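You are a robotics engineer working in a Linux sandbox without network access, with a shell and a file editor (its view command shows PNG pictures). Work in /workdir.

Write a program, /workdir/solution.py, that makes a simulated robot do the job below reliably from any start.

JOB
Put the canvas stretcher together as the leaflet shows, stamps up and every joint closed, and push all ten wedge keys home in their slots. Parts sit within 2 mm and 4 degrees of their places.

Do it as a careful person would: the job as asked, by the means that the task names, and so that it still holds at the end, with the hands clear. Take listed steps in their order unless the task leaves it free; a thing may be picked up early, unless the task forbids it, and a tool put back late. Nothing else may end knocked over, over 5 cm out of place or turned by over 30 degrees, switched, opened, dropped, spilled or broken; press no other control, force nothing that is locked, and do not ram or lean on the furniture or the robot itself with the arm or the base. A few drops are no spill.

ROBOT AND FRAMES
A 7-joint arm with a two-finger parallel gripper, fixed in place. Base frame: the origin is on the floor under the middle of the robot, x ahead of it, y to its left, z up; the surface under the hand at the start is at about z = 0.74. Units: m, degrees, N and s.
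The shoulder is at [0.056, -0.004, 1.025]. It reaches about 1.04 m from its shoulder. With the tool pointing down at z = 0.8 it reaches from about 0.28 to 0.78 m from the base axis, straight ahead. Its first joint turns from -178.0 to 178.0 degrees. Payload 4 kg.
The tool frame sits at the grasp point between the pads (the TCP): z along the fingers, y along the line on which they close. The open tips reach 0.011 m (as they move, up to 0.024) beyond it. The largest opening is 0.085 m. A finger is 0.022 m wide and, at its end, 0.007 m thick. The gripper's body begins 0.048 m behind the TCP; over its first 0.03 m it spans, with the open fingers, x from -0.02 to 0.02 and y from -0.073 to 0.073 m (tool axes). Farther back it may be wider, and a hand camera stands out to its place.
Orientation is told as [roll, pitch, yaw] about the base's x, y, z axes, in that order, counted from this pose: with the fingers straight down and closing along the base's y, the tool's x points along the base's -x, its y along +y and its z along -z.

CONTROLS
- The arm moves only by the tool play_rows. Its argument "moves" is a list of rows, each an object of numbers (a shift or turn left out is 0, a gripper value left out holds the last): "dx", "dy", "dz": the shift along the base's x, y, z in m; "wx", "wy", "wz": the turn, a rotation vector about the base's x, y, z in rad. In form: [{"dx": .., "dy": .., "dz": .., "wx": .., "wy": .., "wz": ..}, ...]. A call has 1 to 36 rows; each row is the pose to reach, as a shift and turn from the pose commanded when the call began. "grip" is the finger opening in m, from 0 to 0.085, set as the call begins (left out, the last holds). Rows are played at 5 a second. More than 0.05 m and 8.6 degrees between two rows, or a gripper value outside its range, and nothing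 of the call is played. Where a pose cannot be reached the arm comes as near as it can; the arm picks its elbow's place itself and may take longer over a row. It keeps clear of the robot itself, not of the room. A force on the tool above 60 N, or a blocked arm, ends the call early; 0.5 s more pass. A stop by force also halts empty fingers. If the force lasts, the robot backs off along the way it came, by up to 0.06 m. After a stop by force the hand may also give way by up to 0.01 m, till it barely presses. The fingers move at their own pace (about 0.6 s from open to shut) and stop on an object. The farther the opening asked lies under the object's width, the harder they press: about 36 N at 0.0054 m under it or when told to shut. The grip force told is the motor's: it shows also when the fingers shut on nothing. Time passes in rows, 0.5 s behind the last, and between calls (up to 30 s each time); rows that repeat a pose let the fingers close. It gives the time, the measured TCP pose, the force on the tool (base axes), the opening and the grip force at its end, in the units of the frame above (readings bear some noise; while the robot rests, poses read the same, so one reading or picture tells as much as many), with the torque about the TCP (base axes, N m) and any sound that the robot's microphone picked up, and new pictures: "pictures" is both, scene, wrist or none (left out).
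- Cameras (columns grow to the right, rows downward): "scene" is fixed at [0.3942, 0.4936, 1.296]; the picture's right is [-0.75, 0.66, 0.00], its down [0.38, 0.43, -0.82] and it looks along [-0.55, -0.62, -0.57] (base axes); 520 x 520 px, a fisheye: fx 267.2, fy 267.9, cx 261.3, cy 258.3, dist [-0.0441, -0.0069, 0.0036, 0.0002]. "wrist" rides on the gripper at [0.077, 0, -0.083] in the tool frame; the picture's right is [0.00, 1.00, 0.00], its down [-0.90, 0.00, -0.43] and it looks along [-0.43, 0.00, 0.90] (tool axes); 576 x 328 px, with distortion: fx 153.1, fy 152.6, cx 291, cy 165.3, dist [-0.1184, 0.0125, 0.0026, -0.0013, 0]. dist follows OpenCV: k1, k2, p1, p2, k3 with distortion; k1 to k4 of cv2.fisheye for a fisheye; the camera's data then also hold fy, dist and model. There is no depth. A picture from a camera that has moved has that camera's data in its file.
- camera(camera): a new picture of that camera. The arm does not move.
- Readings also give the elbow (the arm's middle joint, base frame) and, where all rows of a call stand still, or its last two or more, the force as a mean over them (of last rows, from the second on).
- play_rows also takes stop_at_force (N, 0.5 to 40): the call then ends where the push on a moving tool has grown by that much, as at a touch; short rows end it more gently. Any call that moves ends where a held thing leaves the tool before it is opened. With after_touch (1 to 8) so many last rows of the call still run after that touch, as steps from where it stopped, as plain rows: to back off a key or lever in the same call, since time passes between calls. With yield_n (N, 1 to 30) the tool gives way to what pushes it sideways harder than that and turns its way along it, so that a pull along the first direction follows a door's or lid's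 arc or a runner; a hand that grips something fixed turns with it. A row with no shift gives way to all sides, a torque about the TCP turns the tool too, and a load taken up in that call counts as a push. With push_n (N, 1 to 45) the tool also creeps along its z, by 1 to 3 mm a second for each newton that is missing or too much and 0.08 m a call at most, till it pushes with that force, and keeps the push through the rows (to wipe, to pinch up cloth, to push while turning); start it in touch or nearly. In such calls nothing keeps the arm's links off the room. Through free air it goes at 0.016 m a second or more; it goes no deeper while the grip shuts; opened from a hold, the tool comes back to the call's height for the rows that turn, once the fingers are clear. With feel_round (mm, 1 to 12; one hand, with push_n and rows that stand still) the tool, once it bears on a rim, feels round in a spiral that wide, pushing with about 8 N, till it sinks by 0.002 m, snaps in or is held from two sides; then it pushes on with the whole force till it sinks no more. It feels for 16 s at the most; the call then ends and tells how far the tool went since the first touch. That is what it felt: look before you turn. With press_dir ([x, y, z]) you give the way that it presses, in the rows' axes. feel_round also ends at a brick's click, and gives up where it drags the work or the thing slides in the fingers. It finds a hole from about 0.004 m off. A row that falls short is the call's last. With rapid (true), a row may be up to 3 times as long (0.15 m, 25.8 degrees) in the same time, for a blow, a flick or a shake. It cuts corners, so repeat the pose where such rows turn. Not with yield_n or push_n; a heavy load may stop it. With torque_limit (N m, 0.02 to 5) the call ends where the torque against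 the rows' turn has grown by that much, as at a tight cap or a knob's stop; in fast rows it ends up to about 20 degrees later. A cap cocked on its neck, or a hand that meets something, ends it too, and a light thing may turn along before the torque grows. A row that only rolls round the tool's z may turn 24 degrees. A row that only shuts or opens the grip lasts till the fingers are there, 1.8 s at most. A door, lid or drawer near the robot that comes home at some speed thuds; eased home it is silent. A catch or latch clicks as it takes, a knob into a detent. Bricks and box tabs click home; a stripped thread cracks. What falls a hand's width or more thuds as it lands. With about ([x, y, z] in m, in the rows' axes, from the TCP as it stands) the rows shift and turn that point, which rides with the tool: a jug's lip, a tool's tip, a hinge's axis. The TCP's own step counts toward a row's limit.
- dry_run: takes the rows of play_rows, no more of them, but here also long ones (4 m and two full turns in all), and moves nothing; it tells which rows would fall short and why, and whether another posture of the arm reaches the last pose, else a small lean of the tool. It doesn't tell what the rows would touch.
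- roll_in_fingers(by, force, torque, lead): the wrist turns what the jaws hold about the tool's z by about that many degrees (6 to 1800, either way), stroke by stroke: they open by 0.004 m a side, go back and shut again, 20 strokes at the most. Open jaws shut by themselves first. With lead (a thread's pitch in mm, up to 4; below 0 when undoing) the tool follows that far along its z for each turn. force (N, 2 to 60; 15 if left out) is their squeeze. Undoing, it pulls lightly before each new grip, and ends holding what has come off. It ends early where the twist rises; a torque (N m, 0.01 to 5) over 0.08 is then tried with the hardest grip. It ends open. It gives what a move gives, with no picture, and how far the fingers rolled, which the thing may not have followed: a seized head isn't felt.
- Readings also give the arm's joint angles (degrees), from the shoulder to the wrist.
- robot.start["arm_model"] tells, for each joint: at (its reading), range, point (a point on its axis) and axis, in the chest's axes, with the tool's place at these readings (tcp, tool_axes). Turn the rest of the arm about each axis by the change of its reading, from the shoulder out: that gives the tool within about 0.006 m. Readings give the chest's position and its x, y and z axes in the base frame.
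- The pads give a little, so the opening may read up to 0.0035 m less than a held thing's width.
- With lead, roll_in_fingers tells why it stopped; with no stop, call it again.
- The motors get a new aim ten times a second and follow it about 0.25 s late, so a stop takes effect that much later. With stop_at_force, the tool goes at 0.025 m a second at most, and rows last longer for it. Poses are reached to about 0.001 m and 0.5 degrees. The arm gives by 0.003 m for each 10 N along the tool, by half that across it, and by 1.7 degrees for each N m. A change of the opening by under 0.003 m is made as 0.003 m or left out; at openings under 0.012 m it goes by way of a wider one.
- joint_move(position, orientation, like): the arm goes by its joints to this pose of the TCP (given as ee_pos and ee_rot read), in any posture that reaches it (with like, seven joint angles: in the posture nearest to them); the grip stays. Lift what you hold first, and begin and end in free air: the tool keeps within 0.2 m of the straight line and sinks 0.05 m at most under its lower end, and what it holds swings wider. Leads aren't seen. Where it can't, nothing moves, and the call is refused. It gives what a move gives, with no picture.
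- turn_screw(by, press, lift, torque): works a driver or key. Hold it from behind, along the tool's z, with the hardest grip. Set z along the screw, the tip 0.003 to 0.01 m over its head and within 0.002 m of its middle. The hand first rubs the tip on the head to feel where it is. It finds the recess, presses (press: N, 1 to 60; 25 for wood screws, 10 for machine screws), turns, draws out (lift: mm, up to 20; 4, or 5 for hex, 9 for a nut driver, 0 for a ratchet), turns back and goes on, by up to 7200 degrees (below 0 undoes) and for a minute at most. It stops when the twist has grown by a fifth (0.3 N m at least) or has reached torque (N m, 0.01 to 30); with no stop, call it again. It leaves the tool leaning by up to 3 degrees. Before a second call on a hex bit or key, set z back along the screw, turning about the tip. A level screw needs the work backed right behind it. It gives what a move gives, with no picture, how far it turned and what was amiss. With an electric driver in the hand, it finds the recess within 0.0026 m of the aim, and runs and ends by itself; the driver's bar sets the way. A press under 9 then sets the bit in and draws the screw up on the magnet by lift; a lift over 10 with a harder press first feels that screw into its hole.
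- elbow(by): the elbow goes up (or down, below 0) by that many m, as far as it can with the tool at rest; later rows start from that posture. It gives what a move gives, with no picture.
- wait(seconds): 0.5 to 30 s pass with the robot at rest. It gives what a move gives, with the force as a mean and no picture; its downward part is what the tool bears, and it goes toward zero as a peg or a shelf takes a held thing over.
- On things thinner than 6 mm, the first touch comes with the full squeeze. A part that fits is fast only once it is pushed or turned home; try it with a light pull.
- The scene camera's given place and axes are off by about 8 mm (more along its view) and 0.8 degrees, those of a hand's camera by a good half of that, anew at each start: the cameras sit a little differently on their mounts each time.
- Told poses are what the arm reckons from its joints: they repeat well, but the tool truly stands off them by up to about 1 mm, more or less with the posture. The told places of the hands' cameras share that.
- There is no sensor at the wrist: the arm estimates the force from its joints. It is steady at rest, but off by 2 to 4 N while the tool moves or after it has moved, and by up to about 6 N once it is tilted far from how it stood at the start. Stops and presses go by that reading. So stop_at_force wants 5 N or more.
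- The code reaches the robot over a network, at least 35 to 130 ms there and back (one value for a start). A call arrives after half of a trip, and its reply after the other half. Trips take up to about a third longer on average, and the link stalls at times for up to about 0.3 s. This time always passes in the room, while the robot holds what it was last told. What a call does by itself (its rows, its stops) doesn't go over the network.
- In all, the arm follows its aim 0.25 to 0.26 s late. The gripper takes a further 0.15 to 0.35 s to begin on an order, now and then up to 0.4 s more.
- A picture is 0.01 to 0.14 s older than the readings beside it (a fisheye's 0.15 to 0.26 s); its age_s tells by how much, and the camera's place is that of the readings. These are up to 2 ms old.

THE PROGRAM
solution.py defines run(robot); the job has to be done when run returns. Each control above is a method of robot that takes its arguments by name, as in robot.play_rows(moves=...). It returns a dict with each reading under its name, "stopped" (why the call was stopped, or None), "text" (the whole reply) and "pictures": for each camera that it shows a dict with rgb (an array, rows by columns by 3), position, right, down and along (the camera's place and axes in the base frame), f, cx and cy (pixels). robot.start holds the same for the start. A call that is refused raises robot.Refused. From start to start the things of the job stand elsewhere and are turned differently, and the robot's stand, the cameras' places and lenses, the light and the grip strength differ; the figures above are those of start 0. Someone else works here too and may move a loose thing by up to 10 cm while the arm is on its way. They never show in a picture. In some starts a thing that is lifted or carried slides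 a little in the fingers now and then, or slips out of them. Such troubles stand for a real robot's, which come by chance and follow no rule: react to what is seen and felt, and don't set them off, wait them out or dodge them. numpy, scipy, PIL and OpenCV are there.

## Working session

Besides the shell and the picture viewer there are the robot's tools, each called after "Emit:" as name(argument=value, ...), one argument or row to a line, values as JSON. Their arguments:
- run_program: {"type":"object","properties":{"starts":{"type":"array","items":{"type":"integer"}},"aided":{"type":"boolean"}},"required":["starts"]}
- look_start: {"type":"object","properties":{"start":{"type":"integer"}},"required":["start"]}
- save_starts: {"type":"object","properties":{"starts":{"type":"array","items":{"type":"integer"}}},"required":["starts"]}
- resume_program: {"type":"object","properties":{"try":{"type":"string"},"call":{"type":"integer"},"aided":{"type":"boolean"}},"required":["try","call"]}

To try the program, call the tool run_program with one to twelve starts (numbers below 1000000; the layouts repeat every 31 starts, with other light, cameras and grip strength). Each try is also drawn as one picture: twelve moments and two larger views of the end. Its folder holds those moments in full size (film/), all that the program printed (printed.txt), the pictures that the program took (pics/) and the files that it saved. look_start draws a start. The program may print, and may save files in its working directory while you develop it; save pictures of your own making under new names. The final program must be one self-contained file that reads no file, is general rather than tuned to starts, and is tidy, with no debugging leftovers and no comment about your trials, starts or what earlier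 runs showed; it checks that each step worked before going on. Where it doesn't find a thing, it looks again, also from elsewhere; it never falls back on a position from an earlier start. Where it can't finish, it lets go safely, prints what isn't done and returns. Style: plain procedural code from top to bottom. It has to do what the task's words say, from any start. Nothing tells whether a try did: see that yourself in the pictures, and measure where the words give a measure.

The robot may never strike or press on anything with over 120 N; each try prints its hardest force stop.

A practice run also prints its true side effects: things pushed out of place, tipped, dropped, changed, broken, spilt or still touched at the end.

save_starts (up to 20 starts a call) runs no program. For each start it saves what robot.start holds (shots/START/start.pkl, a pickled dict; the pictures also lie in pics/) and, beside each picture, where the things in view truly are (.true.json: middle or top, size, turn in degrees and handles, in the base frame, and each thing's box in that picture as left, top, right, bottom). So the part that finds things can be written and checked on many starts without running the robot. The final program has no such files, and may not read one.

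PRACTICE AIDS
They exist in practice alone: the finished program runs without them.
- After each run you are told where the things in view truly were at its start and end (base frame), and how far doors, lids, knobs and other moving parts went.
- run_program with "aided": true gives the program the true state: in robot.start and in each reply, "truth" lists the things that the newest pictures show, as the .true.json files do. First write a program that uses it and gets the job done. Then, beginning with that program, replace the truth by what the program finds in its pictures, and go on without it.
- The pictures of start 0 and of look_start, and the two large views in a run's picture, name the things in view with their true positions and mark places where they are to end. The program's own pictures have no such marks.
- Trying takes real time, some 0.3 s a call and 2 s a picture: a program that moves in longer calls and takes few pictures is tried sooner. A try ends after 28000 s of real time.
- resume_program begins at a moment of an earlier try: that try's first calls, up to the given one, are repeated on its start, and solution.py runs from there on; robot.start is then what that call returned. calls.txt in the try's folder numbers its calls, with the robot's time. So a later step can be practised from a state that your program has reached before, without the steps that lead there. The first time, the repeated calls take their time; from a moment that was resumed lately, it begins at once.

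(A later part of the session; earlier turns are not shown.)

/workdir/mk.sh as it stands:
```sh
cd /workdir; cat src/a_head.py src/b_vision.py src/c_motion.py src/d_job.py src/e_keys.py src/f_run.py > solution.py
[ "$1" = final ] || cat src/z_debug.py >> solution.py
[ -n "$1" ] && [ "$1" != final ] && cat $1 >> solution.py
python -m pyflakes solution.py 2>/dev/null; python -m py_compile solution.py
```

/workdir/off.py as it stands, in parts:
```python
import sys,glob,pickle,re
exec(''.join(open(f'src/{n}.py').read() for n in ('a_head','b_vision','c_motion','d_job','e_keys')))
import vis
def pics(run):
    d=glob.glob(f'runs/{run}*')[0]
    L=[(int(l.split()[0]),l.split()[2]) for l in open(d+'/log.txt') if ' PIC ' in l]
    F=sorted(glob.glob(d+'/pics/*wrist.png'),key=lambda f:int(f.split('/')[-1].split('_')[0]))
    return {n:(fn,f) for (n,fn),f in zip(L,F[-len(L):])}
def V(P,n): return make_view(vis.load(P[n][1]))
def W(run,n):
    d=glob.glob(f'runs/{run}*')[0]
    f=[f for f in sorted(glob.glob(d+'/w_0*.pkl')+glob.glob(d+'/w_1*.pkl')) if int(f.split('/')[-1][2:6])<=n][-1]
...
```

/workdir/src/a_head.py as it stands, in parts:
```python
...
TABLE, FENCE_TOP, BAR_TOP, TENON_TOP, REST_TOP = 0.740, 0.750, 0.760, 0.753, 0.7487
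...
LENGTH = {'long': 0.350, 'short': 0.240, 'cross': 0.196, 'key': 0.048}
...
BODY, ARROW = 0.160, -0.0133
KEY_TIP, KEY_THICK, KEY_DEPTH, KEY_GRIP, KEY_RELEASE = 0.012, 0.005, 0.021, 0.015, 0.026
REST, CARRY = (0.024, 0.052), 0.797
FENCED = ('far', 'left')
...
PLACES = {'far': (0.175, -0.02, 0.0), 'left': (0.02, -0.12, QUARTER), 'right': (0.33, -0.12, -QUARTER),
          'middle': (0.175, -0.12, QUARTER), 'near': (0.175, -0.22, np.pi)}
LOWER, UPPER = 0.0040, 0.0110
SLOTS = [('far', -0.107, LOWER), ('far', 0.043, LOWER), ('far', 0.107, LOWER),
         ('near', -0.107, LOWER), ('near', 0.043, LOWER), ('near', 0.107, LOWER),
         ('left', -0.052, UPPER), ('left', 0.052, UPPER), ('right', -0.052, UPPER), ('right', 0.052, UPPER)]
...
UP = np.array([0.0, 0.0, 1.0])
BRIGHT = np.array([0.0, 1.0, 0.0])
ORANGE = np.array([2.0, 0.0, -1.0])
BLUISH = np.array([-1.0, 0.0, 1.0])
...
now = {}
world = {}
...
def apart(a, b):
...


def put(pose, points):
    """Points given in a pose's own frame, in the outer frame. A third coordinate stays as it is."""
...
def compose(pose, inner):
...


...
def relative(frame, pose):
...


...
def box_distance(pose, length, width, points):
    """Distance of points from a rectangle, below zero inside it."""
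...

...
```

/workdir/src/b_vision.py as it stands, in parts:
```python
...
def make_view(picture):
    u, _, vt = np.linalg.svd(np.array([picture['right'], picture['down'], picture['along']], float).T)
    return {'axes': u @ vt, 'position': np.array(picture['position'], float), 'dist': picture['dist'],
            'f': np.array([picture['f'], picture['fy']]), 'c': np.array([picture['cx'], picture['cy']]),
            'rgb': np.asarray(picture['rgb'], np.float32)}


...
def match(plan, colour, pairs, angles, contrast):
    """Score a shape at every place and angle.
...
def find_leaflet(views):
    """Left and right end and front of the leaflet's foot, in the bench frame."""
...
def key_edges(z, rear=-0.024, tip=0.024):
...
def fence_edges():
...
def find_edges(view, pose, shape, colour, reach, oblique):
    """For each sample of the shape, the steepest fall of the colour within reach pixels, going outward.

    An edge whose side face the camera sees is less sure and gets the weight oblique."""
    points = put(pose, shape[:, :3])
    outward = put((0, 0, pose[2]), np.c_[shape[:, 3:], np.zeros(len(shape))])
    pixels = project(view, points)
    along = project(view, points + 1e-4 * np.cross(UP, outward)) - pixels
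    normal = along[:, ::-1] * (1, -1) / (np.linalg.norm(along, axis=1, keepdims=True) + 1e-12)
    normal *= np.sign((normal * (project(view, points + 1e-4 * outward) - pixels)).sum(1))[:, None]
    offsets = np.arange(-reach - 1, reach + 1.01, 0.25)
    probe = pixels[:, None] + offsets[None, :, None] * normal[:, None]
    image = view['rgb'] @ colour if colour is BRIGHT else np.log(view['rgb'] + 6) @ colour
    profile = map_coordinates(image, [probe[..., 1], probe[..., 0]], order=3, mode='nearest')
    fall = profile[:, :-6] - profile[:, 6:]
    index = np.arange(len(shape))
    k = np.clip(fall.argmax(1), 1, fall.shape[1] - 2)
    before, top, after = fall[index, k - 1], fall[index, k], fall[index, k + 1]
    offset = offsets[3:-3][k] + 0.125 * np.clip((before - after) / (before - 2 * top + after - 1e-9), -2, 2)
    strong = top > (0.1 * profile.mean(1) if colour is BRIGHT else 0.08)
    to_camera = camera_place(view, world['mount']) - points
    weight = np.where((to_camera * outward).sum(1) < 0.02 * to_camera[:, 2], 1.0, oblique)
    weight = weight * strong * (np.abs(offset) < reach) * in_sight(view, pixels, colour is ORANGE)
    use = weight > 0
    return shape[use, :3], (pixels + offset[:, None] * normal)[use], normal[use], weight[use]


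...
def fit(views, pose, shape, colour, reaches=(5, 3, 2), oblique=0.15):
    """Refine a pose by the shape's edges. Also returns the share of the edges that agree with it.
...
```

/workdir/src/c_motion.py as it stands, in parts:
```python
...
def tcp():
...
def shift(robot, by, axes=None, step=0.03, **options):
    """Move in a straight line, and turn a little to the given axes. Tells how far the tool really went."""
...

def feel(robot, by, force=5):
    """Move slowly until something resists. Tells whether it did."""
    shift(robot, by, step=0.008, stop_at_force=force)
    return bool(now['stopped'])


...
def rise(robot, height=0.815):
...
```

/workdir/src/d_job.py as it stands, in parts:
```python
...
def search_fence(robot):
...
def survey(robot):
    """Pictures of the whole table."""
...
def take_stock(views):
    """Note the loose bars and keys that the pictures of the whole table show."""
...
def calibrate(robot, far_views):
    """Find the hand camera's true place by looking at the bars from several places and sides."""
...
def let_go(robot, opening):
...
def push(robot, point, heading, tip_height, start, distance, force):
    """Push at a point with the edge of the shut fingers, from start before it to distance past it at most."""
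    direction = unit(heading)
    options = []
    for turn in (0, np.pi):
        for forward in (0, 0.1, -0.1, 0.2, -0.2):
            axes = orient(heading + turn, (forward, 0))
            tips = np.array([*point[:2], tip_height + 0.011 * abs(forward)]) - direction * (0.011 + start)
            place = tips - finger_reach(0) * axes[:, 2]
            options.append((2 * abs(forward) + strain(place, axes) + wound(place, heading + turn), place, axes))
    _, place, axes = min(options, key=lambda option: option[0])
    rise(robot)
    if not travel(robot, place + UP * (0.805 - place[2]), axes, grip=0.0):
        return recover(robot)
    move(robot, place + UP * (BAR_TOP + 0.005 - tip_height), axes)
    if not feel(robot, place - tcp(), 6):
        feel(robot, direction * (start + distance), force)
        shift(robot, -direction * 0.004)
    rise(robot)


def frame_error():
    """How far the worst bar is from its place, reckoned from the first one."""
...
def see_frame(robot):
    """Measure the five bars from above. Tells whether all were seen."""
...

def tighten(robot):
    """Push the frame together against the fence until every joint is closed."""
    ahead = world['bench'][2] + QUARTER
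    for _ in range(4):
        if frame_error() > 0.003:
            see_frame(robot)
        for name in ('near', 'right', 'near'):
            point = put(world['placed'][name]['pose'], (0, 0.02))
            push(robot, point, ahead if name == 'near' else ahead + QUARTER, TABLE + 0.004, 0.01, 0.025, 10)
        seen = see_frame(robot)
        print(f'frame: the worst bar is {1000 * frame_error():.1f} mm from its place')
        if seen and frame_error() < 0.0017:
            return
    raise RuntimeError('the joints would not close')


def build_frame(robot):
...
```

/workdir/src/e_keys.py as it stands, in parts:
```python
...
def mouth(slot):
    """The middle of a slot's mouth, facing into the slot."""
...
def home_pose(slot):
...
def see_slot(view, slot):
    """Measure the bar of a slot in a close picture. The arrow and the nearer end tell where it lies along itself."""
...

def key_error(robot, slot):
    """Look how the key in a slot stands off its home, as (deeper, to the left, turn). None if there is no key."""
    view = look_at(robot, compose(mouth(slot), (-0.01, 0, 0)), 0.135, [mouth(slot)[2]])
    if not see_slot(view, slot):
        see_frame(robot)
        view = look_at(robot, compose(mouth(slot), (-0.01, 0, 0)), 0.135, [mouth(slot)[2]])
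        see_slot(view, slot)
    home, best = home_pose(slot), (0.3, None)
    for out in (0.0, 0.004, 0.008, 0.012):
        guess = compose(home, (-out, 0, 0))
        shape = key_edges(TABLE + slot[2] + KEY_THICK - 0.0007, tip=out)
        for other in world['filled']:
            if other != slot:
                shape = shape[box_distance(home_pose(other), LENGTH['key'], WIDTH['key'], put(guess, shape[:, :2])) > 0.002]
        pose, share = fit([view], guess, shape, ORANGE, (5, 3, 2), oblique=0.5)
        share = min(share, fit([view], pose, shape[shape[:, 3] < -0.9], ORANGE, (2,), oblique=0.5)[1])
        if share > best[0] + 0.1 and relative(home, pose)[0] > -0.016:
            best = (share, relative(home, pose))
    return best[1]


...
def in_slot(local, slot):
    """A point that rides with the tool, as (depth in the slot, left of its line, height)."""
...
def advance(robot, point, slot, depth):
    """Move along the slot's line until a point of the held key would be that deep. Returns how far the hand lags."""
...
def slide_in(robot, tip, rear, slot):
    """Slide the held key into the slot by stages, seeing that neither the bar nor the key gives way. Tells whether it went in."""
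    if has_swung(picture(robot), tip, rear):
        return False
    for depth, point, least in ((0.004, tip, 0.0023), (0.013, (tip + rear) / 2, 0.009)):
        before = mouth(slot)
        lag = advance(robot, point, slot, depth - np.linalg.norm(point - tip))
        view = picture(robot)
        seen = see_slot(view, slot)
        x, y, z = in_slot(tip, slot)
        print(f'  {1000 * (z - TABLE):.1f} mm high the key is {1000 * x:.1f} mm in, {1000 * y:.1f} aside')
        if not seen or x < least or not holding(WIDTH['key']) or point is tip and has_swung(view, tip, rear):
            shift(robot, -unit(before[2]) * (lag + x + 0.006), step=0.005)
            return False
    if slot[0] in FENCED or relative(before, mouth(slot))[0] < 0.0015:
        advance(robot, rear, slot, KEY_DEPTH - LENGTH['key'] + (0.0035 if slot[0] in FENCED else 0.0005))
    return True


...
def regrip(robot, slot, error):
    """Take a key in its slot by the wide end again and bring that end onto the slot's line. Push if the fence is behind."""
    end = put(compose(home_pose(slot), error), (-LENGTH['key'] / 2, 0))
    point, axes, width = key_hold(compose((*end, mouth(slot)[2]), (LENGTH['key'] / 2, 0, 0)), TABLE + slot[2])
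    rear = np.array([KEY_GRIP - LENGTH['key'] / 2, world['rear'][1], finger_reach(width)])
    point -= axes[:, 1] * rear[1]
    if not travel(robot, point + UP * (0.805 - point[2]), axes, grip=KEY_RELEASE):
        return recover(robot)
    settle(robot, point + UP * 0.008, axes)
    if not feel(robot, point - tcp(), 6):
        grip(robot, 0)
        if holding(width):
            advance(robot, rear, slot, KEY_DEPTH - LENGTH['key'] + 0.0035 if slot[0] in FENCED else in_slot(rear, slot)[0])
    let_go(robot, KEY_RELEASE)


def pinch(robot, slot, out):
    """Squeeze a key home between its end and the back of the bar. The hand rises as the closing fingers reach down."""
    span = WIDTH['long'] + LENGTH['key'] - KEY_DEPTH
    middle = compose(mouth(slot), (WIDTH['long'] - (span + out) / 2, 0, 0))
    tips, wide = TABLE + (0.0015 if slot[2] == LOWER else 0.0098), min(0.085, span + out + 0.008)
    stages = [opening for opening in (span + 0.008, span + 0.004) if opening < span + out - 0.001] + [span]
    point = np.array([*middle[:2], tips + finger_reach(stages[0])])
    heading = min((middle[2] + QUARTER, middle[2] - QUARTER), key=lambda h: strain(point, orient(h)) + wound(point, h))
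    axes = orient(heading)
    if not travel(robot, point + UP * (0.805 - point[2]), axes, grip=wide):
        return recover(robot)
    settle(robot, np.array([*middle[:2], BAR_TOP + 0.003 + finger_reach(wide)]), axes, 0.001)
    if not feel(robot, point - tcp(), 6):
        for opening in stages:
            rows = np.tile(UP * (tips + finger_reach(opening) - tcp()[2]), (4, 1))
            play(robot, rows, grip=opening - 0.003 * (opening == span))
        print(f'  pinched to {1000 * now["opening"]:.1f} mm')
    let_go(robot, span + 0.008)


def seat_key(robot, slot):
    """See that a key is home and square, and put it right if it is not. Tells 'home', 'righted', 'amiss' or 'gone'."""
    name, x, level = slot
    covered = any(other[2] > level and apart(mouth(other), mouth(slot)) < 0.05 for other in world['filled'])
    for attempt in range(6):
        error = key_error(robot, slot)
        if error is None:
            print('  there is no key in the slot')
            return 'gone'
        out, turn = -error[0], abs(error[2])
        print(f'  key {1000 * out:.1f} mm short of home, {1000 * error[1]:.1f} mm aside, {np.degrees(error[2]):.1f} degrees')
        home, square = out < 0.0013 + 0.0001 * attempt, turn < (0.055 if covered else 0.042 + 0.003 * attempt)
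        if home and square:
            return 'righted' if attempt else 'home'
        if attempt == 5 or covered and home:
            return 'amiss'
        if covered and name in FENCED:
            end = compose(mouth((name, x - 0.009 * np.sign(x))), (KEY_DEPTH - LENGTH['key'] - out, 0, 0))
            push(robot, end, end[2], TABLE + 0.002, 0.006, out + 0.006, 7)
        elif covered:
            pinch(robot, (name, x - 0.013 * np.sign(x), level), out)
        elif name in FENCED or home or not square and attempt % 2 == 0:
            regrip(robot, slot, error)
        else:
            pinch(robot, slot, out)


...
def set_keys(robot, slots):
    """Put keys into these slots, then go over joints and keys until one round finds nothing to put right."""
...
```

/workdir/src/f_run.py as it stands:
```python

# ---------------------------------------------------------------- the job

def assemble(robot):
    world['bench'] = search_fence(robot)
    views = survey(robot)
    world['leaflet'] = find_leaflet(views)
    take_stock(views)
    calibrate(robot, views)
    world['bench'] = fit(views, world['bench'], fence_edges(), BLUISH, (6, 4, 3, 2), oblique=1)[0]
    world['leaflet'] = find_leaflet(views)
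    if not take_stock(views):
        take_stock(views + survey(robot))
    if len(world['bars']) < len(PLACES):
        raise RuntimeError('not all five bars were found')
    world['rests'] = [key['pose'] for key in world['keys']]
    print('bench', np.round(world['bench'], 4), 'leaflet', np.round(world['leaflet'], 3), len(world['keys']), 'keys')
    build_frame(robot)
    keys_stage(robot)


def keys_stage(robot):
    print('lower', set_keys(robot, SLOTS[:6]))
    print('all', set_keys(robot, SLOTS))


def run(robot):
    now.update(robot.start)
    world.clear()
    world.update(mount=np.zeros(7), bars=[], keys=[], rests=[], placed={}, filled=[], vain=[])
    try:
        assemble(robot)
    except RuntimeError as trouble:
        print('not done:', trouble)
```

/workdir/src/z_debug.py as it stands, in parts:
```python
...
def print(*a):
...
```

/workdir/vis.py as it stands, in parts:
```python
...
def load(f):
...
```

```bash
cd /workdir; python tk.py 021 251 272 | cut -c1-200;  python tk.py 021 676 697 | grep -v 'rise\|travel' | cut -c1-200; python tr.py 021 w,.367,.212,.012 w,.345,-.027,.008 | cut -c1-1800
cat > crop.py <<'EOF'
from off import *
P=pics(sys.argv[1]); ims=[]
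for n in sys.argv[2:]:
    im=cv2.imread(P[int(n)][1])[20:190,206:376]; im=cv2.resize(im,None,fx=2.6,fy=2.6,interpolation=cv2.INTER_CUBIC); cv2.putText(im,n,(5,20),0,0.7,(0,255,255),2); ims.append(im)
while len(ims)%3: ims.append(ims[0]*0)
cv2.imwrite('v/w.png',np.vstack([np.hstack(ims[i:i+3]) for i in range(0,len(ims),3)]))
EOF
python crop.py 021 393 1042 1045 1049 1052 963
```

```text
## [251]   key 0.9 mm short of home,-0.4 mm aside,-0.1 degrees
252 rise<push<tighten d=[0.0,0.0,3.5] [0.4288,0.1882,0.8157] [-0.1,0.0,0.1] F[0.0,0.2,-2.1] op0.0255
253 travel<push<tighten d=[-132.8,-99.5,-9.9] [0.296,0.0882,0.8056] [-0.1,-10.4,-166.5] F[1.2,0.3,-0.9] op0.0
254 travel<push<tighten d=[-11.1,-8.3,-0.8] [0.2853,0.0799,0.8046] [0.3,-11.3,179.7] F[0.2,0.3,-1.8] op0.0
      T w[.386,-.336,.751]-8/0
255 push<tighten d=[-0.4,0.5,-15.1] [0.284,0.0808,0.7893] [-0.1,-11.4,-179.6] F[0.1,1.0,-0.3] op0.0
      T w[.437,-.343,.751]-8/0
256 feel<push<tighten d=[0.9,-0.4,-20.8] [0.2858,0.0806,0.7687] [-0.1,-11.4,-179.6] F[1.1,0.0,-0.7] op0.0
257 feel<push<tighten d=[35.0,0.0,0.0] [0.2917,0.08,0.7691] [0.0,-11.7,-179.5] F[-0.5,0.4,-0.3] op0.0 stopped in row 3: the force on the too
      T s[.421,-.075,.75]-180/0 w[.345,-.027,.746]91/2 w[.345,.187,.746]90/2
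258 push<tighten d=[-4.0,-0.0,-0.0] [0.288,0.0808,0.769] [0.0,-11.7,-179.5] F[0.1,0.5,-1.2] op0.0
259 rise<push<tighten d=[0.0,0.0,46.0] [0.2879,0.0806,0.8153] [0.0,-11.6,-179.5] F[-0.7,-0.3,-2.6] op0.0
260 travel<push<tighten d=[133.3,-195.8,-10.3] [0.4211,-0.1153,0.8044] [0.1,0.0,90.1] F[0.1,0.3,-0.3] op0.0
261 push<tighten d=[0.1,0.1,-16.6] [0.4211,-0.1146,0.7872] [-0.1,0.1,89.9] F[1.9,0.7,-1.2] op0.0
262 feel<push<tighten d=[0.1,-0.6,-20.4] [0.4219,-0.1155,0.7678] [-0.4,0.1,89.7] F[3.0,-1.0,0.7] op0.0
263 feel<push<tighten d=[-0.0,35.0,0.0] [0.4216,-0.1055,0.7675] [-0.4,0.4,89.4] F[2.4,-1.6,1.1] op0.0 stopped in row 4: the force on the too
      T s[.42,-.074,.75]180/0 w[.345,.188,.746]90/2
264 push<tighten d=[0.0,-4.0,-0.0] [0.4211,-0.1096,0.7675] [-0.4,-0.1,89.9] F[0.8,0.5,0.4] op0.0
265 rise<push<tighten d=[0.0,0.0,47.5] [0.4215,-0.1089,0.8156] [-0.6,-0.1,89.9] F[0.7,0.2,-1.4] op0.0
266 travel<push<tighten d=[-136.6,189.3,-10.6] [0.2849,0.0801,0.8048] [0.5,-11.3,-179.9] F[-1.3,-2.2,-3.1] op0.0
267 push<tighten d=[0.0,0.3,-15.3] [0.2852,0.0806,0.7895] [0.0,-11.3,-179.9] F[-1.2,-0.3,-1.8] op0.0
268 feel<push<tighten d=[-0.3,-0.2,-21.0] [0.2845,0.0802,0.7681] [0.0,-11.3,-179.9] F[1.5,0.9,-0.5] op0.0
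269 feel<push<tighten d=[35.0,0.0,0.0] [0.2915,0.0798,0.7686] [0.1,-11.8,-179.7] F[0.3,-1.7,-1.4] op0.0 stopped in row 3: the force on the t
270 push<tighten d=[-4.0,-0.0,-0.0] [0.2876,0.0801,0.7684] [-0.2,-11.3,-179.9] F[1.5,-1.7,-0.5] op0.0
271 rise<push<tighten d=[0.0,0.0,46.6] [0.2877,0.0801,0.8149] [-0.2,-11.2,-179.9] F[1.1,0.5,-1.6] op0.0
272 travel<look_at<see_frame<tighten d=[51.3,1.8,132.1] [0.3386,0.0823,0.9481] [0.1,-0.3,-179.9] F[1.0,1.3,-0.7] op0.0
## [676]   key 0.5 mm short of home,0.1 mm aside,1.4 degrees
679 push<tighten d=[0.1,0.4,-15.1] [0.2852,0.0805,0.7892] [-0.3,-11.6,180.0] F[0.0,-1.0,0.7] op0.0
680 feel<push<tighten d=[-0.4,0.1,-20.7] [0.2843,0.0805,0.7682] [-0.3,-11.6,-180.0] F[0.1,-0.8,1.7] op0.0
681 feel<push<tighten d=[35.0,0.0,0.0] [0.2916,0.0803,0.769] [-0.2,-11.9,-179.9] F[-0.7,-0.1,-0.6] op0.0 stopped in row 3: the force on the 
      T s[.421,.235,.75]0/0 l[.321,.08,.75]90/0 w[.345,-.027,.746]90/2 w[.345,.187,.746]90/2 w[.345,.123,.746]90/2 w[.473,.212,.753]0/2 w[.368,.212,.753]-2/2
682 push<tighten d=[-4.0,-0.0,-0.0] [0.2887,0.0807,0.7689] [-0.1,-11.4,-179.9] F[-0.5,-0.5,-0.9] op0.0
685 push<tighten d=[0.0,-0.2,-16.3] [0.4212,-0.1151,0.7879] [0.1,0.1,90.5] F[1.7,-0.8,0.3] op0.0
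686 feel<push<tighten d=[0.3,-0.4,-21.1] [0.4211,-0.1158,0.7669] [0.1,0.1,90.5] F[0.2,0.4,0.4] op0.0
687 feel<push<tighten d=[-0.0,35.0,0.0] [0.4219,-0.1054,0.7674] [0.0,0.1,90.4] F[1.6,-1.5,-0.6] op0.0 stopped in row 4: the force on the too
      T s[.42,-.074,.75]180/0 w[.345,-.026,.746]90/2 w[.345,.187,.746]89/2 w[.345,.123,.746]89/2
688 push<tighten d=[0.0,-4.0,-0.0] [0.4216,-0.1092,0.7674] [0.0,0.1,90.5] F[2.4,-0.1,-1.2] op0.0
691 push<tighten d=[0.2,-0.1,-15.1] [0.2852,0.0809,0.7891] [0.0,-11.8,-179.5] F[0.3,-2.8,-0.4] op0.0
692 feel<push<tighten d=[-0.4,-0.3,-20.6] [0.2841,0.0802,0.7687] [0.0,-11.8,-179.6] F[-0.6,-1.1,0.5] op0.0
693 feel<push<tighten d=[35.0,0.0,0.0] [0.2916,0.0798,0.769] [0.1,-12.1,-179.5] F[-1.5,-0.4,-0.1] op0.0 stopped in row 3: the force on the t
      T w[.368,.211,.753]-1/2
694 push<tighten d=[-4.0,-0.0,-0.0] [0.2886,0.0801,0.7689] [0.1,-11.6,180.0] F[0.1,-0.2,-1.7] op0.0
## [697]   far [-0. -0.  0.] right [ 0.   0.2 -0.1] left [-0.   0.4  0. ] middle [ 0.   0.1 -0. ] near [ 0.2  0.1 -0. ]
## [697] frame: the worst bar is 0.4 mm from its place
w,.367,.212,.012 386:advance:369,204,14,1/0 388:advance:369,212,13,0/0 389:grip:369,212,13,0/2 419:advance:368,212,13,0/2 502:feel:369,212,13,0/2 544:grip:369,212,13,1/2 554:grip:368,212,13,0/2 586:feel:368,211,13,0/2 618:grip:368,211,13,-1/2 619:advance:368,212,13,-1/2 630:grip:368,212,13,-2/2 640:grip:367,212,13,-2/2 641:advance:368,212,13,-1/2 660:grip:367,211,13,-2/2 661:advance:368,212,13,-2/2 662:grip:368,212,13,-1/2 681:feel:368,212,13,-2/2 693:feel:368,211,13,-1/2 743:grip:367,211,13,-2/2 744:advance:368,212,13,-1/2 753:grip:368,212,13,-2/2 755:grip:368,212,13,-1/2 765:grip:367,212,13,-2/2 788:grip:366,212,13,-2/2 789:advance:367,212,13,-1/2 790:grip:368,212,13,-1/2 809:feel:368,211,13,-1/2 815:feel:368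,212,13,-1/2 821:feel:368,211,13,-1/2 862:advance:368,212,13,-1/2 863:grip:369,212,13,-1/2 871:grip:368,212,13,-1/2 883:grip:367,212,13,-2/2 884:advance:367,212,13,-1/2 893:grip:366,212,13,-2/2 894:advance:366,212,13,-1/2 895:grip:367,212,13,-1/2 903:grip:366,212,13,-2/2 905:grip:366,212,13,-1/2 918:grip:366,212,13,-2/2 935:feel:368,211,13,-1/2 982:pinch:369,211,13,0/2 994:grip:368,211,13,-1/2 995:advance:369,212,13,-1/2 1005:grip:368,212,13,-1/2 1015:grip:367,212,13,-2/2 1016:advance:368,212,13,-1/2 1026:grip:367,212,13,-2/2 1028:grip:367,212,13,-1/2 1036:grip:367,212,13,-2/2 1037:advance:367,212,13,-1/2

w,.345,-.027,.008 130:advance:351,-26,6,90/0 132:advance:341,-27,6,90/0 133:grip:342,-26,6,90/2 159:advance:341,-26,6,91/2 161:advance:340,-27,6,92/2 181:advance:341,-26,6,92/2 191:pinch:342,-26,6,92/2 204:feel:345,-27,6,91/2 210:feel:345,-26,6,91/2 216:feel:345,-27,6,91/2 217:push:345,-26,6,91/2 257:feel:345,-27,6,91/2 263:feel:345,-26,6,91/2 269:feel:345,-27,6,91/2 290:pinch:344,-27,6,90/2 333:feel:344,-26,6,90/2 339:feel:345,-27,6,90/2 419:advance:344,-27,6,90/2 509:push:344,-26,6,90/2 514:feel:345,-27,6,90/2 556:grip:344,-27,6,90/2 574:feel:345,-27,6,90/2 580:feel:345,-26,6,90/2 581:push:345,-27,6,90/2 632:grip:344,-27,6,90/2 681:feel:345,-27,6,90/2 687:feel:345,-26,6,90/2 693:feel:345,-27,6,90/2 815:feel:345,-26,6,89/2 821:feel:346,-27,6,89/2 842:pinch:344,-27,6,91/2 935:feel:345,-27,6,91/2 941:feel:345,-26,6,91/2 947:feel:345,-27,6,91/2 982:pinch:346,-27,6,90/2 1015:grip:345,-27,6,90/2 1028:grip:345,-27,6,91/2
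```

View /workdir/v/w.png

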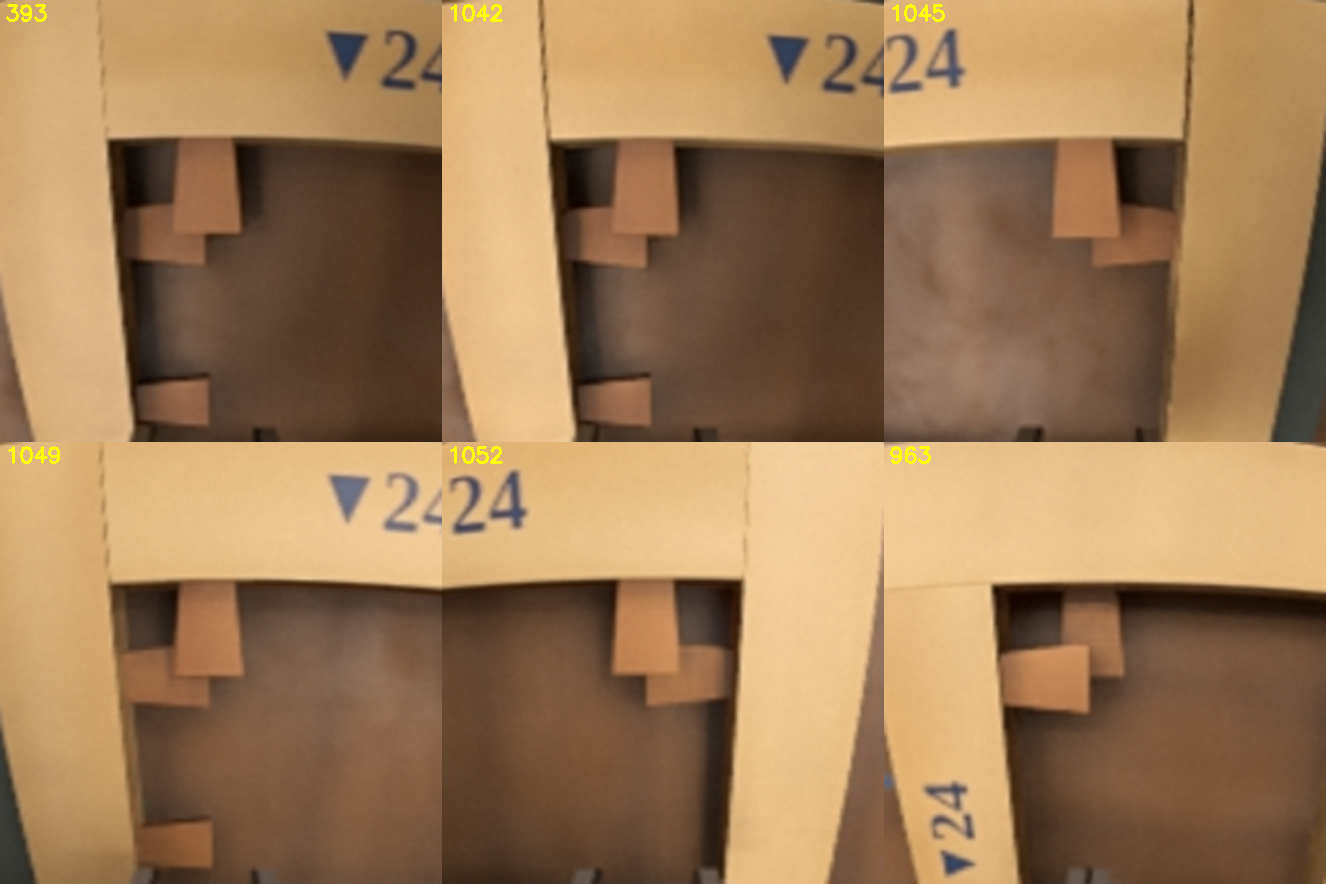

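```bash
cd /workdir; cat > t6.py <<'EOF'
from off import *
import off
def truths(run):
    d=glob.glob(f'runs/{run}*')[0]; out={}; n=0
    for l in open(d+'/log.txt'):
        m=re.match(r'(\d+) ',l)
        if m: n=int(m.group(1))
        if l.startswith('   T'):
            out[n]=[(k,eval(p),float(y)) for k,p,y in re.findall(r'([a-z])\[([^\]]*)\](-?\d+)',l)]
    return out
P=pics('021'); T=truths('021'); cases=[]
for n,(fn,f) in P.items():
    if 'key_error' not in fn: continue
    W('021',1052); world.update(pickle.load(open('runs/021_start5/w_end.pkl','rb'))); view=V(P,n)
    slot=min(SLOTS,key=lambda s:apart(compose(mouth(s),(-0.01,0,0)),view['position']))
    t=T[max(k for k in T if k<=n)]
    ks=[k for k in t if k[0]=='w' and apart(k[1],home_pose(slot))<0.008]
    if not ks: continue
    world['filled']=[s for s in SLOTS if any(k[0]=='w' and apart(k[1],home_pose(s))<0.008 for k in t) or n>497]
    see_slot(view,slot); see_slot(view,slot); home=home_pose(slot)
    shape=key_edges(TABLE+slot[2]+KEY_THICK-0.0007,tip=0.0)
    for o in world['filled']:
        if o!=slot: shape=shape[box_distance(home_pose(o),.048,.022,put(home,shape[:,:2]))>0.002]
    cases.append((n,SLOTS.index(slot),view,home,shape,ks[0][2]+90))
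pickle.dump((cases,world['mount']),open('cases.pkl','wb')); print(len(cases))
EOF
python t6.py
cat > t7.py <<'EOF'
from off import *
cases,world['mount']=pickle.load(open('cases.pkl','rb'))
def run(name,f):
    E={}
    for n,k,view,home,shape,yaw in cases:
        v=dict(view); img=f(view['rgb']); v['rgb']=np.stack([np.exp(img/2)-6,0*img,0*img-5],-1)
        pose,share=fit([v],home,shape,ORANGE,(5,3,2),oblique=0.5)
        E.setdefault(k,[]).append(((np.degrees(pose[2])-yaw+90)%180-90,relative(home,pose)[0]*1000,share))
    print(name.ljust(8),' '.join(f"{np.mean([e[0] for e in E[k]]):.1f}±{np.std([e[0] for e in E[k]]):.1f}" for k in sorted(E)),'| x',' '.join(f"{np.median([e[1] for e in E[k]]):.1f}" for k in sorted(E)),'sh %.2f'%np.mean([e[2] for k in E for e in E[k]]))
L=lambda r:np.log(r+6)
run('logO',lambda r:L(r)@ORANGE)
run('linO',lambda r:r@ORANGE/120)
run('linR',lambda r:r[...,0]/60)
run('linR-B',lambda r:(r[...,0]-r[...,2])/50)
run('logR-B',lambda r:2*(L(r)[...,0]-L(r)[...,2]))
run('sqR',lambda r:(r[...,0]/100)**2)
run('sqO',lambda r:(r/100)**2@ORANGE/2)
EOF
python t7.py
```

```text
105
logO     0.1±0.7 0.3±0.4 0.8±0.4 -0.9±0.6 -0.4±0.3 0.7±1.0 -3.1±0.4 0.7±0.9 -0.6±0.2 1.3±0.5 | x -0.8 -0.7 -0.8 -0.8 -0.9 -0.7 -0.3 -0.3 -0.4 -0.6 sh 0.98
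linO     0.5±1.0 0.4±0.8 0.3±0.6 -0.3±0.5 -0.2±0.5 0.4±1.1 -0.5±0.6 -0.0±0.7 -0.0±0.2 0.3±0.3 | x -0.8 -0.9 -1.0 -0.8 -1.0 -0.9 -0.8 -1.0 -0.6 -0.7 sh 1.00
linR     0.5±1.1 0.4±0.8 0.3±0.9 -0.3±0.7 -0.2±0.5 0.5±1.2 -0.4±0.7 -0.1±0.8 0.0±0.2 0.4±0.4 | x -0.8 -1.0 -1.0 -0.8 -1.0 -0.9 -0.8 -1.1 -0.6 -0.7 sh 1.00
linR-B   0.4±0.6 0.3±0.5 0.4±0.2 -0.3±0.4 -0.2±0.4 0.4±0.8 -0.5±0.5 0.4±0.7 -0.3±0.2 0.3±0.6 | x -0.8 -0.9 -1.0 -0.8 -0.9 -0.8 -0.8 -0.9 -0.7 -0.6 sh 1.00
logR-B   0.0±1.0 0.5±0.6 1.1±0.9 -1.0±1.0 -0.5±0.3 1.0±1.4 -1.9±0.6 -0.1±0.6 -0.5±1.0 1.1±0.9 | x -0.7 -0.8 -0.8 -1.0 -0.9 -0.9 -0.6 -0.8 -0.5 -0.5 sh 0.86
sqR      0.4±0.9 0.3±0.8 0.1±0.9 -0.3±0.9 -0.1±0.4 0.4±1.0 -0.1±0.6 -0.3±0.9 0.1±0.4 0.2±0.7 | x -0.9 -1.0 -1.1 -0.7 -1.0 -0.9 -0.9 -1.3 -0.7 -0.8 sh 1.00
sqO      0.5±0.9 0.3±0.8 0.1±0.8 -0.3±0.9 -0.1±0.4 0.3±1.0 -0.1±0.6 -0.2±0.9 0.1±0.4 0.2±0.6 | x -0.9 -1.0 -1.1 -0.7 -1.0 -0.9 -0.9 -1.2 -0.7 -0.8 sh 1.00
```

```bash
cd /workdir; cat > ed.py <<'EOF'
def sub(f,a,b,n=1):
    s=open(f).read(); assert a in s,(f,a); open(f,'w').write(s.replace(a,b,n))
def rep(f,name,nxt,new):
    s=open(f).read(); i=s.index('def '+name+'('); j=s.index('def '+nxt+'(',i) if nxt else len(s)
    open(f,'w').write(s[:i]+new.strip('\n')+('\n\n\n' if nxt else '\n')+s[j:])
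h,v,m,d,e,r,z=[f'src/{n}.py' for n in ('a_head','b_vision','c_motion','d_job','e_keys','f_run','z_debug')]
EOF
python - <<'EOF'
from ed import *
sub(v,"    image = view['rgb'] @ colour if colour is BRIGHT else np.log(view['rgb'] + 6) @ colour\n","    hue_only = colour.sum() == 0\n    image = (np.log(view['rgb'] + 6) if hue_only else view['rgb']) @ colour\n")
sub(v,"strong = top > (0.1 * profile.mean(1) if colour is BRIGHT else 0.08)","strong = top > (0.08 if hue_only else 0.1 * profile.mean(1))")
sub(h,"0.012, 0.005, 0.021, 0.015, 0.026","0.012, 0.005, 0.0203, 0.015, 0.026")
sub(e,"(0.0035 if slot[0] in FENCED else 0.0005)","(0.004 if slot[0] in FENCED else 0.001)")
sub(e,"""            advance(robot, rear, slot, KEY_DEPTH - LENGTH['key'] + 0.0035 if slot[0] in FENCED else in_slot(rear, slot)[0])
""","""            advance(robot, rear, slot, in_slot(rear, slot)[0])
            if slot[0] in FENCED:
                advance(robot, rear, slot, KEY_DEPTH - LENGTH['key'] + 0.004)
""")
sub(e,"out < 0.0013 + 0.0001 * attempt, turn < (0.055 if covered else 0.042 + 0.003 * attempt)","out < 0.001 + 0.0001 * attempt, turn < (0.055 if covered else 0.044 + 0.002 * attempt)")
sub(e,"grip=opening - 0.003 * (opening == span))","grip=opening - 0.0035 * (opening == span))")
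sub(e,"""        tighten(robot)
        states""","""        if not see_frame(robot) or frame_error() > 0.0009:
            tighten(robot)
        states""")
sub(m,'''def feel(robot, by, force=5):
    """Move slowly until something resists. Tells whether it did."""
    shift(robot, by, step=0.008, stop_at_force=force)''','''def feel(robot, by, force=5, step=0.008):
    """Move slowly until something resists. Tells whether it did."""
    shift(robot, by, step=step, stop_at_force=force)''')
sub(d,"feel(robot, direction * (start + distance), force)","feel(robot, direction * (start + distance), force, 0.0015)")
open(r,'w').write('''

# ---------------------------------------------------------------- the job

def get_to_know_the_bench(robot):
    world['bench'] = search_fence(robot)
    views = survey(robot)
    world['leaflet'] = find_leaflet(views)
    take_stock(views)
    calibrate(robot, views)
    world['bench'] = fit(views, world['bench'], fence_edges(), BLUISH, (6, 4, 3, 2), oblique=1)[0]
    world['leaflet'] = find_leaflet(views)
    if not take_stock(views):
        take_stock(views + survey(robot))
    if len(world['bars']) < len(PLACES):
        raise RuntimeError('not all five bars were found')
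    world['rests'] = [key['pose'] for key in world['keys']]
    print('bench', np.round(world['bench'], 4), 'leaflet', np.round(world['leaflet'], 3), len(world['keys']), 'keys')


def keys_stage(robot):
    set_keys(robot, [slot for slot in SLOTS if slot[2] == LOWER])
    if not set_keys(robot, SLOTS):
        raise RuntimeError('not every key is home and square')


def assemble(robot):
    get_to_know_the_bench(robot)
    build_frame(robot)
    keys_stage(robot)


def withdraw(robot):
    """Set down whatever is still held and take the hand well up."""
    if now['grasp_force'] > 10 and now['opening'] > 0.01:
        feel(robot, UP * (TABLE + 0.01 - tcp()[2]))
        let_go(robot, min(0.085, now['opening'] + 0.008))
    rise(robot, 0.95)


def run(robot):
    now.update(robot.start)
    world.clear()
    world.update(mount=np.zeros(7), bars=[], keys=[], rests=[], placed={}, filled=[], vain=[])
    try:
        assemble(robot)
        print('done: the frame is closed and all ten keys are home')
    except (RuntimeError, robot.Refused) as trouble:
        print(f'not done: {trouble}; {len(world["placed"])} of 5 bars are joined and {len(world["filled"])} of 10 keys are in')
    withdraw(robot)
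''')
EOF
bash mk.sh
cat > sm.py <<'EOF'
import sys,glob,re
for d in sorted(glob.glob(f'runs/{sys.argv[1]}*')):
    print('=====',d)
    L=[l[3:].rstrip() for l in open(d+'/log.txt') if l.startswith('##') or l.startswith('  File') or 'Error' in l]
    out=[]
    for l in L:
        if len(sys.argv)<3:
            m=re.search(r'swing (\S+) mm, edges (\S+)',l)
            if m and abs(float(m[1]))<1.0 and float(m[2])>0.6: continue
            m=re.search(r'high the key is (\S+) mm in',l)
            if m and (2.3<float(m[1])<6 or float(m[1])>11.5): continue
            m=re.search(r'key (\S+) mm short of home, \S+ mm aside, (\S+) deg',l)
            if m and float(m[1])<1.0 and abs(float(m[2]))<2.5: continue
            m=re.search(r'in the hand: (\S+) and \S+ mm, (\S+) degrees off, edges (\S+)',l)
            if m and abs(float(m[1]))<2.5 and abs(float(m[2]))<3 and float(m[3])>0.7: continue
            m=re.search(r'key at .*0.7487\] shape (\S+) edges (\S+)',l)
            if m and float(m[1])>0.7 and float(m[2])>0.7: continue
            m=re.search(r'bar at .* edges (\S+) stamp (\S+)',l)
            if m and float(m[1])>0.7 and abs(float(m[2]))>0.3: continue
            m=re.search(r'check \[ *\S+ +(\S+) .*\] (\S+) \d+',l)
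            if m and abs(float(m[1]))<2 and float(m[2])>0.55: continue
            if re.search(r'\]   far \[',l) or re.search(r'pinched to 6[78]',l): continue
        l=re.sub(r' +',' ',l).replace(' mm short of home,','s').replace(' mm aside,','a').replace(' degrees','').replace('mm high the key is','h').replace('; the commanded pose is now the measured one','').replace(' mm short of its place','s').replace('the worst bar is ','').replace(' mm from its place','')
        out.append(l[:150])
    print(' | '.join(out))
EOF
```

```text
(no output)
```

Emit:
run_program(
  starts=[0,2,3,4],
  aided=true,
)

```text
start 0: the program ran to its end; ended at 1735 s after 1110 calls; force stops 0; side effects: none; picture: runs/022_start0/film.png
truly, at the start (base frame, m): short stretcher bar middle [0.429, -0.307, 0.75], turned 89.0 degrees; short stretcher bar middle [0.154, -0.519, 0.75], turned -49.0 degrees; crossbar middle [0.826, -0.296, 0.75], turned -82.0 degrees; long stretcher bar middle [0.289, -0.559, 0.75], turned 135.0 degrees; wedge key middle [0.554, 0.003, 0.751], turned 162.0 degrees; wedge key middle [0.011, -0.538, 0.751], turned -35.0 degrees; wedge key middle [0.603, -0.013, 0.751], turned 162.0 degrees; wedge key middle [0.054, -0.567, 0.751], turned -35.0 degrees; wedge key middle [0.653, -0.03, 0.751], turned 162.0 degrees; wedge key middle [0.096, -0.597, 0.751], turned -35.0 degrees; wedge key middle [0.702, -0.046, 0.751], turned 162.0 degrees; wedge key middle [0.139, -0.627, 0.751], turned -35.0 degrees; wedge key middle [0.752, -0.062, 0.751], turned 162.0 degrees; wedge key middle [0.181, -0.657, 0.751], turned -35.0 degrees; long stretcher bar middle [0.53, -0.417, 0.75], turned -135.0 degrees; leaflet middle [0.677, -0.58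, 0.873], turned -140.0 degrees
truly, at the end (base frame, m): short stretcher bar middle [0.569, -0.236, 0.75], turned -45.0 degrees; short stretcher bar middle [0.35, -0.456, 0.75], turned 135.0 degrees; crossbar middle [0.46, -0.346, 0.75], turned -45.0 degrees; long stretcher bar middle [0.389, -0.275, 0.75], turned 45.0 degrees; wedge key middle [0.589, -0.324, 0.746], turned -134.0 degrees; wedge key middle [0.484, -0.431, 0.746], turned -135.0 degrees; wedge key middle [0.653, -0.03, 0.751], turned 162.0 degrees; wedge key middle [0.589, -0.289, 0.753], turned -45.0 degrees; wedge key middle [0.516, -0.216, 0.753], turned -44.0 degrees; long stretcher bar middle [0.531, -0.417, 0.75], turned -135.0 degrees; key rest middle [0.095, -0.6, 0.744], turned -125.0 degrees
## [1110] not done: a key would not go into the right bar; 5 of 5 bars are joined and 9 of 10 keys are in

start 2: the program ran to its end; ended at 174 s after 110 calls; force stops 0; side effects: none; picture: runs/022_start2/film.png
truly, at the start (base frame, m): short stretcher bar middle [0.205, 0.71, 0.75], turned 42.0 degrees; short stretcher bar middle [0.886, -0.126, 0.75], turned 41.0 degrees; crossbar middle [0.265, 0.45, 0.75], turned 69.0 degrees; long stretcher bar middle [0.519, 0.119, 0.75], turned -16.0 degrees; wedge key middle [0.157, 0.551, 0.751], turned -146.0 degrees; wedge key middle [0.635, -0.077, 0.751], turned 11.0 degrees; wedge key middle [0.2, 0.58, 0.751], turned -146.0 degrees; wedge key middle [0.687, -0.068, 0.751], turned 11.0 degrees; wedge key middle [0.244, 0.609, 0.751], turned -146.0 degrees; wedge key middle [0.738, -0.058, 0.751], turned 11.0 degrees; wedge key middle [0.287, 0.638, 0.751], turned -146.0 degrees; wedge key middle [0.789, -0.048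, 0.751], turned 11.0 degrees; wedge key middle [0.33, 0.667, 0.751], turned -146.0 degrees; wedge key middle [0.84, -0.039, 0.751], turned 11.0 degrees; long stretcher bar middle [0.558, 0.318, 0.75], turned -45.0 degrees
truly, at the end (base frame, m): short stretcher bar middle [0.205, 0.71, 0.75], turned 42.0 degrees; short stretcher bar middle [0.886, -0.126, 0.75], turned 41.0 degrees; crossbar middle [0.265, 0.45, 0.75], turned 69.0 degrees; long stretcher bar middle [0.519, 0.119, 0.75], turned -16.0 degrees; wedge key middle [0.157, 0.551, 0.751], turned -146.0 degrees; wedge key middle [0.635, -0.077, 0.751], turned 11.0 degrees; wedge key middle [0.2, 0.58, 0.751], turned -146.0 degrees; wedge key middle [0.687, -0.068, 0.751], turned 11.0 degrees; wedge key middle [0.244, 0.609, 0.751], turned -146.0 degrees; wedge key middle [0.738, -0.058, 0.751], turned 11.0 degrees; wedge key middle [0.287, 0.638, 0.751], turned -146.0 degrees; wedge key middle [0.789, -0.048, 0.751], turned 11.0 degrees; wedge key middle [0.33, 0.667, 0.751], turned -146.0 degrees; wedge key middle [0.84, -0.039, 0.751], turned 11.0 degrees; long stretcher bar middle [0.559, 0.319, 0.75], turned -45.0 degrees; leaflet middle [0.764, 0.35, 0.873], turned -52.0 degrees
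## [108] not done: the first long bar is not in the corner; 0 of 5 bars are joined and 0 of 10 keys are in

start 3: the program ran to its end; ended at 1036 s after 718 calls; force stops 0; side effects: none; picture: runs/022_start3/film.png
truly, at the start (base frame, m): short stretcher bar middle [0.685, -0.239, 0.75], turned 48.0 degrees; short stretcher bar middle [0.259, -0.367, 0.75], turned 55.0 degrees; crossbar middle [0.701, 0.022, 0.75], turned 134.0 degrees; long stretcher bar middle [0.166, -0.57, 0.75], turned 136.0 degrees; wedge key middle [0.498, -0.021, 0.751], turned 144.0 degrees; wedge key middle [-0.018, -0.678, 0.751], turned -20.0 degrees; wedge key middle [0.54, -0.052, 0.751], turned 144.0 degrees; wedge key middle [0.031, -0.695, 0.751], turned -20.0 degrees; wedge key middle [0.583, -0.082, 0.751], turned 144.0 degrees; wedge key middle [0.08, -0.713, 0.751], turned -20.0 degrees; wedge key middle [0.625, -0.113, 0.751], turned 144.0 degrees; wedge key middle [0.129, -0.73, 0.751], turned -20.0 degrees; wedge key middle [0.667, -0.143, 0.751], turned 144.0 degrees; wedge key middle [0.178, -0.747, 0.751], turned -20.0 degrees; long stretcher bar middle [0.424, -0.452, 0.75], turned -135.0 degrees; key rest middle [0.584, -0.08, 0.744], turned -126.0 degrees
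truly, at the end (base frame, m): short stretcher bar middle [0.464, -0.272, 0.75], turned -45.0 degrees; short stretcher bar middle [0.245, -0.491, 0.75], turned 135.0 degrees; crossbar middle [0.354, -0.382, 0.75], turned 135.0 degrees; long stretcher bar middle [0.284, -0.311, 0.75], turned 45.0 degrees; wedge key middle [0.483, -0.36, 0.746], turned -135.0 degrees; wedge key middle [0.378, -0.466, 0.746], turned -134.0 degrees; wedge key middle [0.333, -0.511, 0.746], turned -135.0 degrees; wedge key middle [0.484, -0.326, 0.753], turned -46.0 degrees; wedge key middle [0.225, -0.404, 0.746], turned 46.0 degrees; wedge key middle [0.298, -0.511, 0.753], turned 135.0 degrees; wedge key middle [0.331, -0.298, 0.746], turned 44.0 degrees; wedge key middle [0.225, -0.438, 0.753], turned 134.0 degrees; long stretcher bar middle [0.425, -0.452, 0.75], turned -135.0 degrees; leaflet middle [0.633, -0.526, 0.873], turned -131.0 degrees; key rest middle [0.079, -0.715, 0.744], turned -109.0 degrees
## [717] done: the frame is closed and all ten keys are home

start 4: the program ran to its end; ended at 1364 s after 976 calls; force stops 0; side effects: none; picture: runs/022_start4/film.png
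truly, at the start (base frame, m): short stretcher bar middle [0.499, -0.093, 0.75], turned -48.0 degrees; short stretcher bar middle [0.166, -0.605, 0.75], turned -49.0 degrees; crossbar middle [0.52, -0.005, 0.75], turned -41.0 degrees; long stretcher bar middle [0.184, -0.435, 0.75], turned 133.0 degrees; wedge key middle [0.583, 0.107, 0.751], turned 132.0 degrees; wedge key middle [-0.002, -0.633, 0.751], turned -37.0 degrees; wedge key middle [0.618, 0.068, 0.751], turned 132.0 degrees; wedge key middle [0.04, -0.664, 0.751], turned -37.0 degrees; wedge key middle [0.652, 0.03, 0.751], turned 132.0 degrees; wedge key middle [0.081, -0.696, 0.751], turned -37.0 degrees; wedge key middle [0.687, -0.009, 0.751], turned 132.0 degrees; wedge key middle [0.123, -0.727, 0.751], turned -37.0 degrees; wedge key middle [0.721, -0.048, 0.751], turned 132.0 degrees; wedge key middle [0.164, -0.759, 0.751], turned -37.0 degrees; long stretcher bar middle [0.364, -0.297, 0.75], turned 11.0 degrees; leaflet middle [0.503, -0.573, 0.873], turned -138.0 degrees
truly, at the end (base frame, m): short stretcher bar middle [0.464, -0.201, 0.75], turned -45.0 degrees; short stretcher bar middle [0.245, -0.421, 0.75], turned 135.0 degrees; crossbar middle [0.354, -0.311, 0.75], turned -45.0 degrees; long stretcher bar middle [0.284, -0.241, 0.75], turned 45.0 degrees; wedge key middle [0.484, -0.289, 0.746], turned -134.0 degrees; wedge key middle [0.331, -0.227, 0.746], turned 45.0 degrees; wedge key middle [0.378, -0.395, 0.746], turned -134.0 degrees; wedge key middle [0.333, -0.441, 0.746], turned -135.0 degrees; wedge key middle [0.484, -0.255, 0.753], turned -45.0 degrees; wedge key middle [0.225, -0.333, 0.746], turned 45.0 degrees; wedge key middle [0.298, -0.44, 0.753], turned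 136.0 degrees; wedge key middle [0.225, -0.367, 0.753], turned 134.0 degrees; long stretcher bar middle [0.425, -0.382, 0.75], turned -135.0 degrees; leaflet middle [0.503, -0.573, 0.873], turned -138.0 degrees
## [975] done: the frame is closed and all ten keys are home
```

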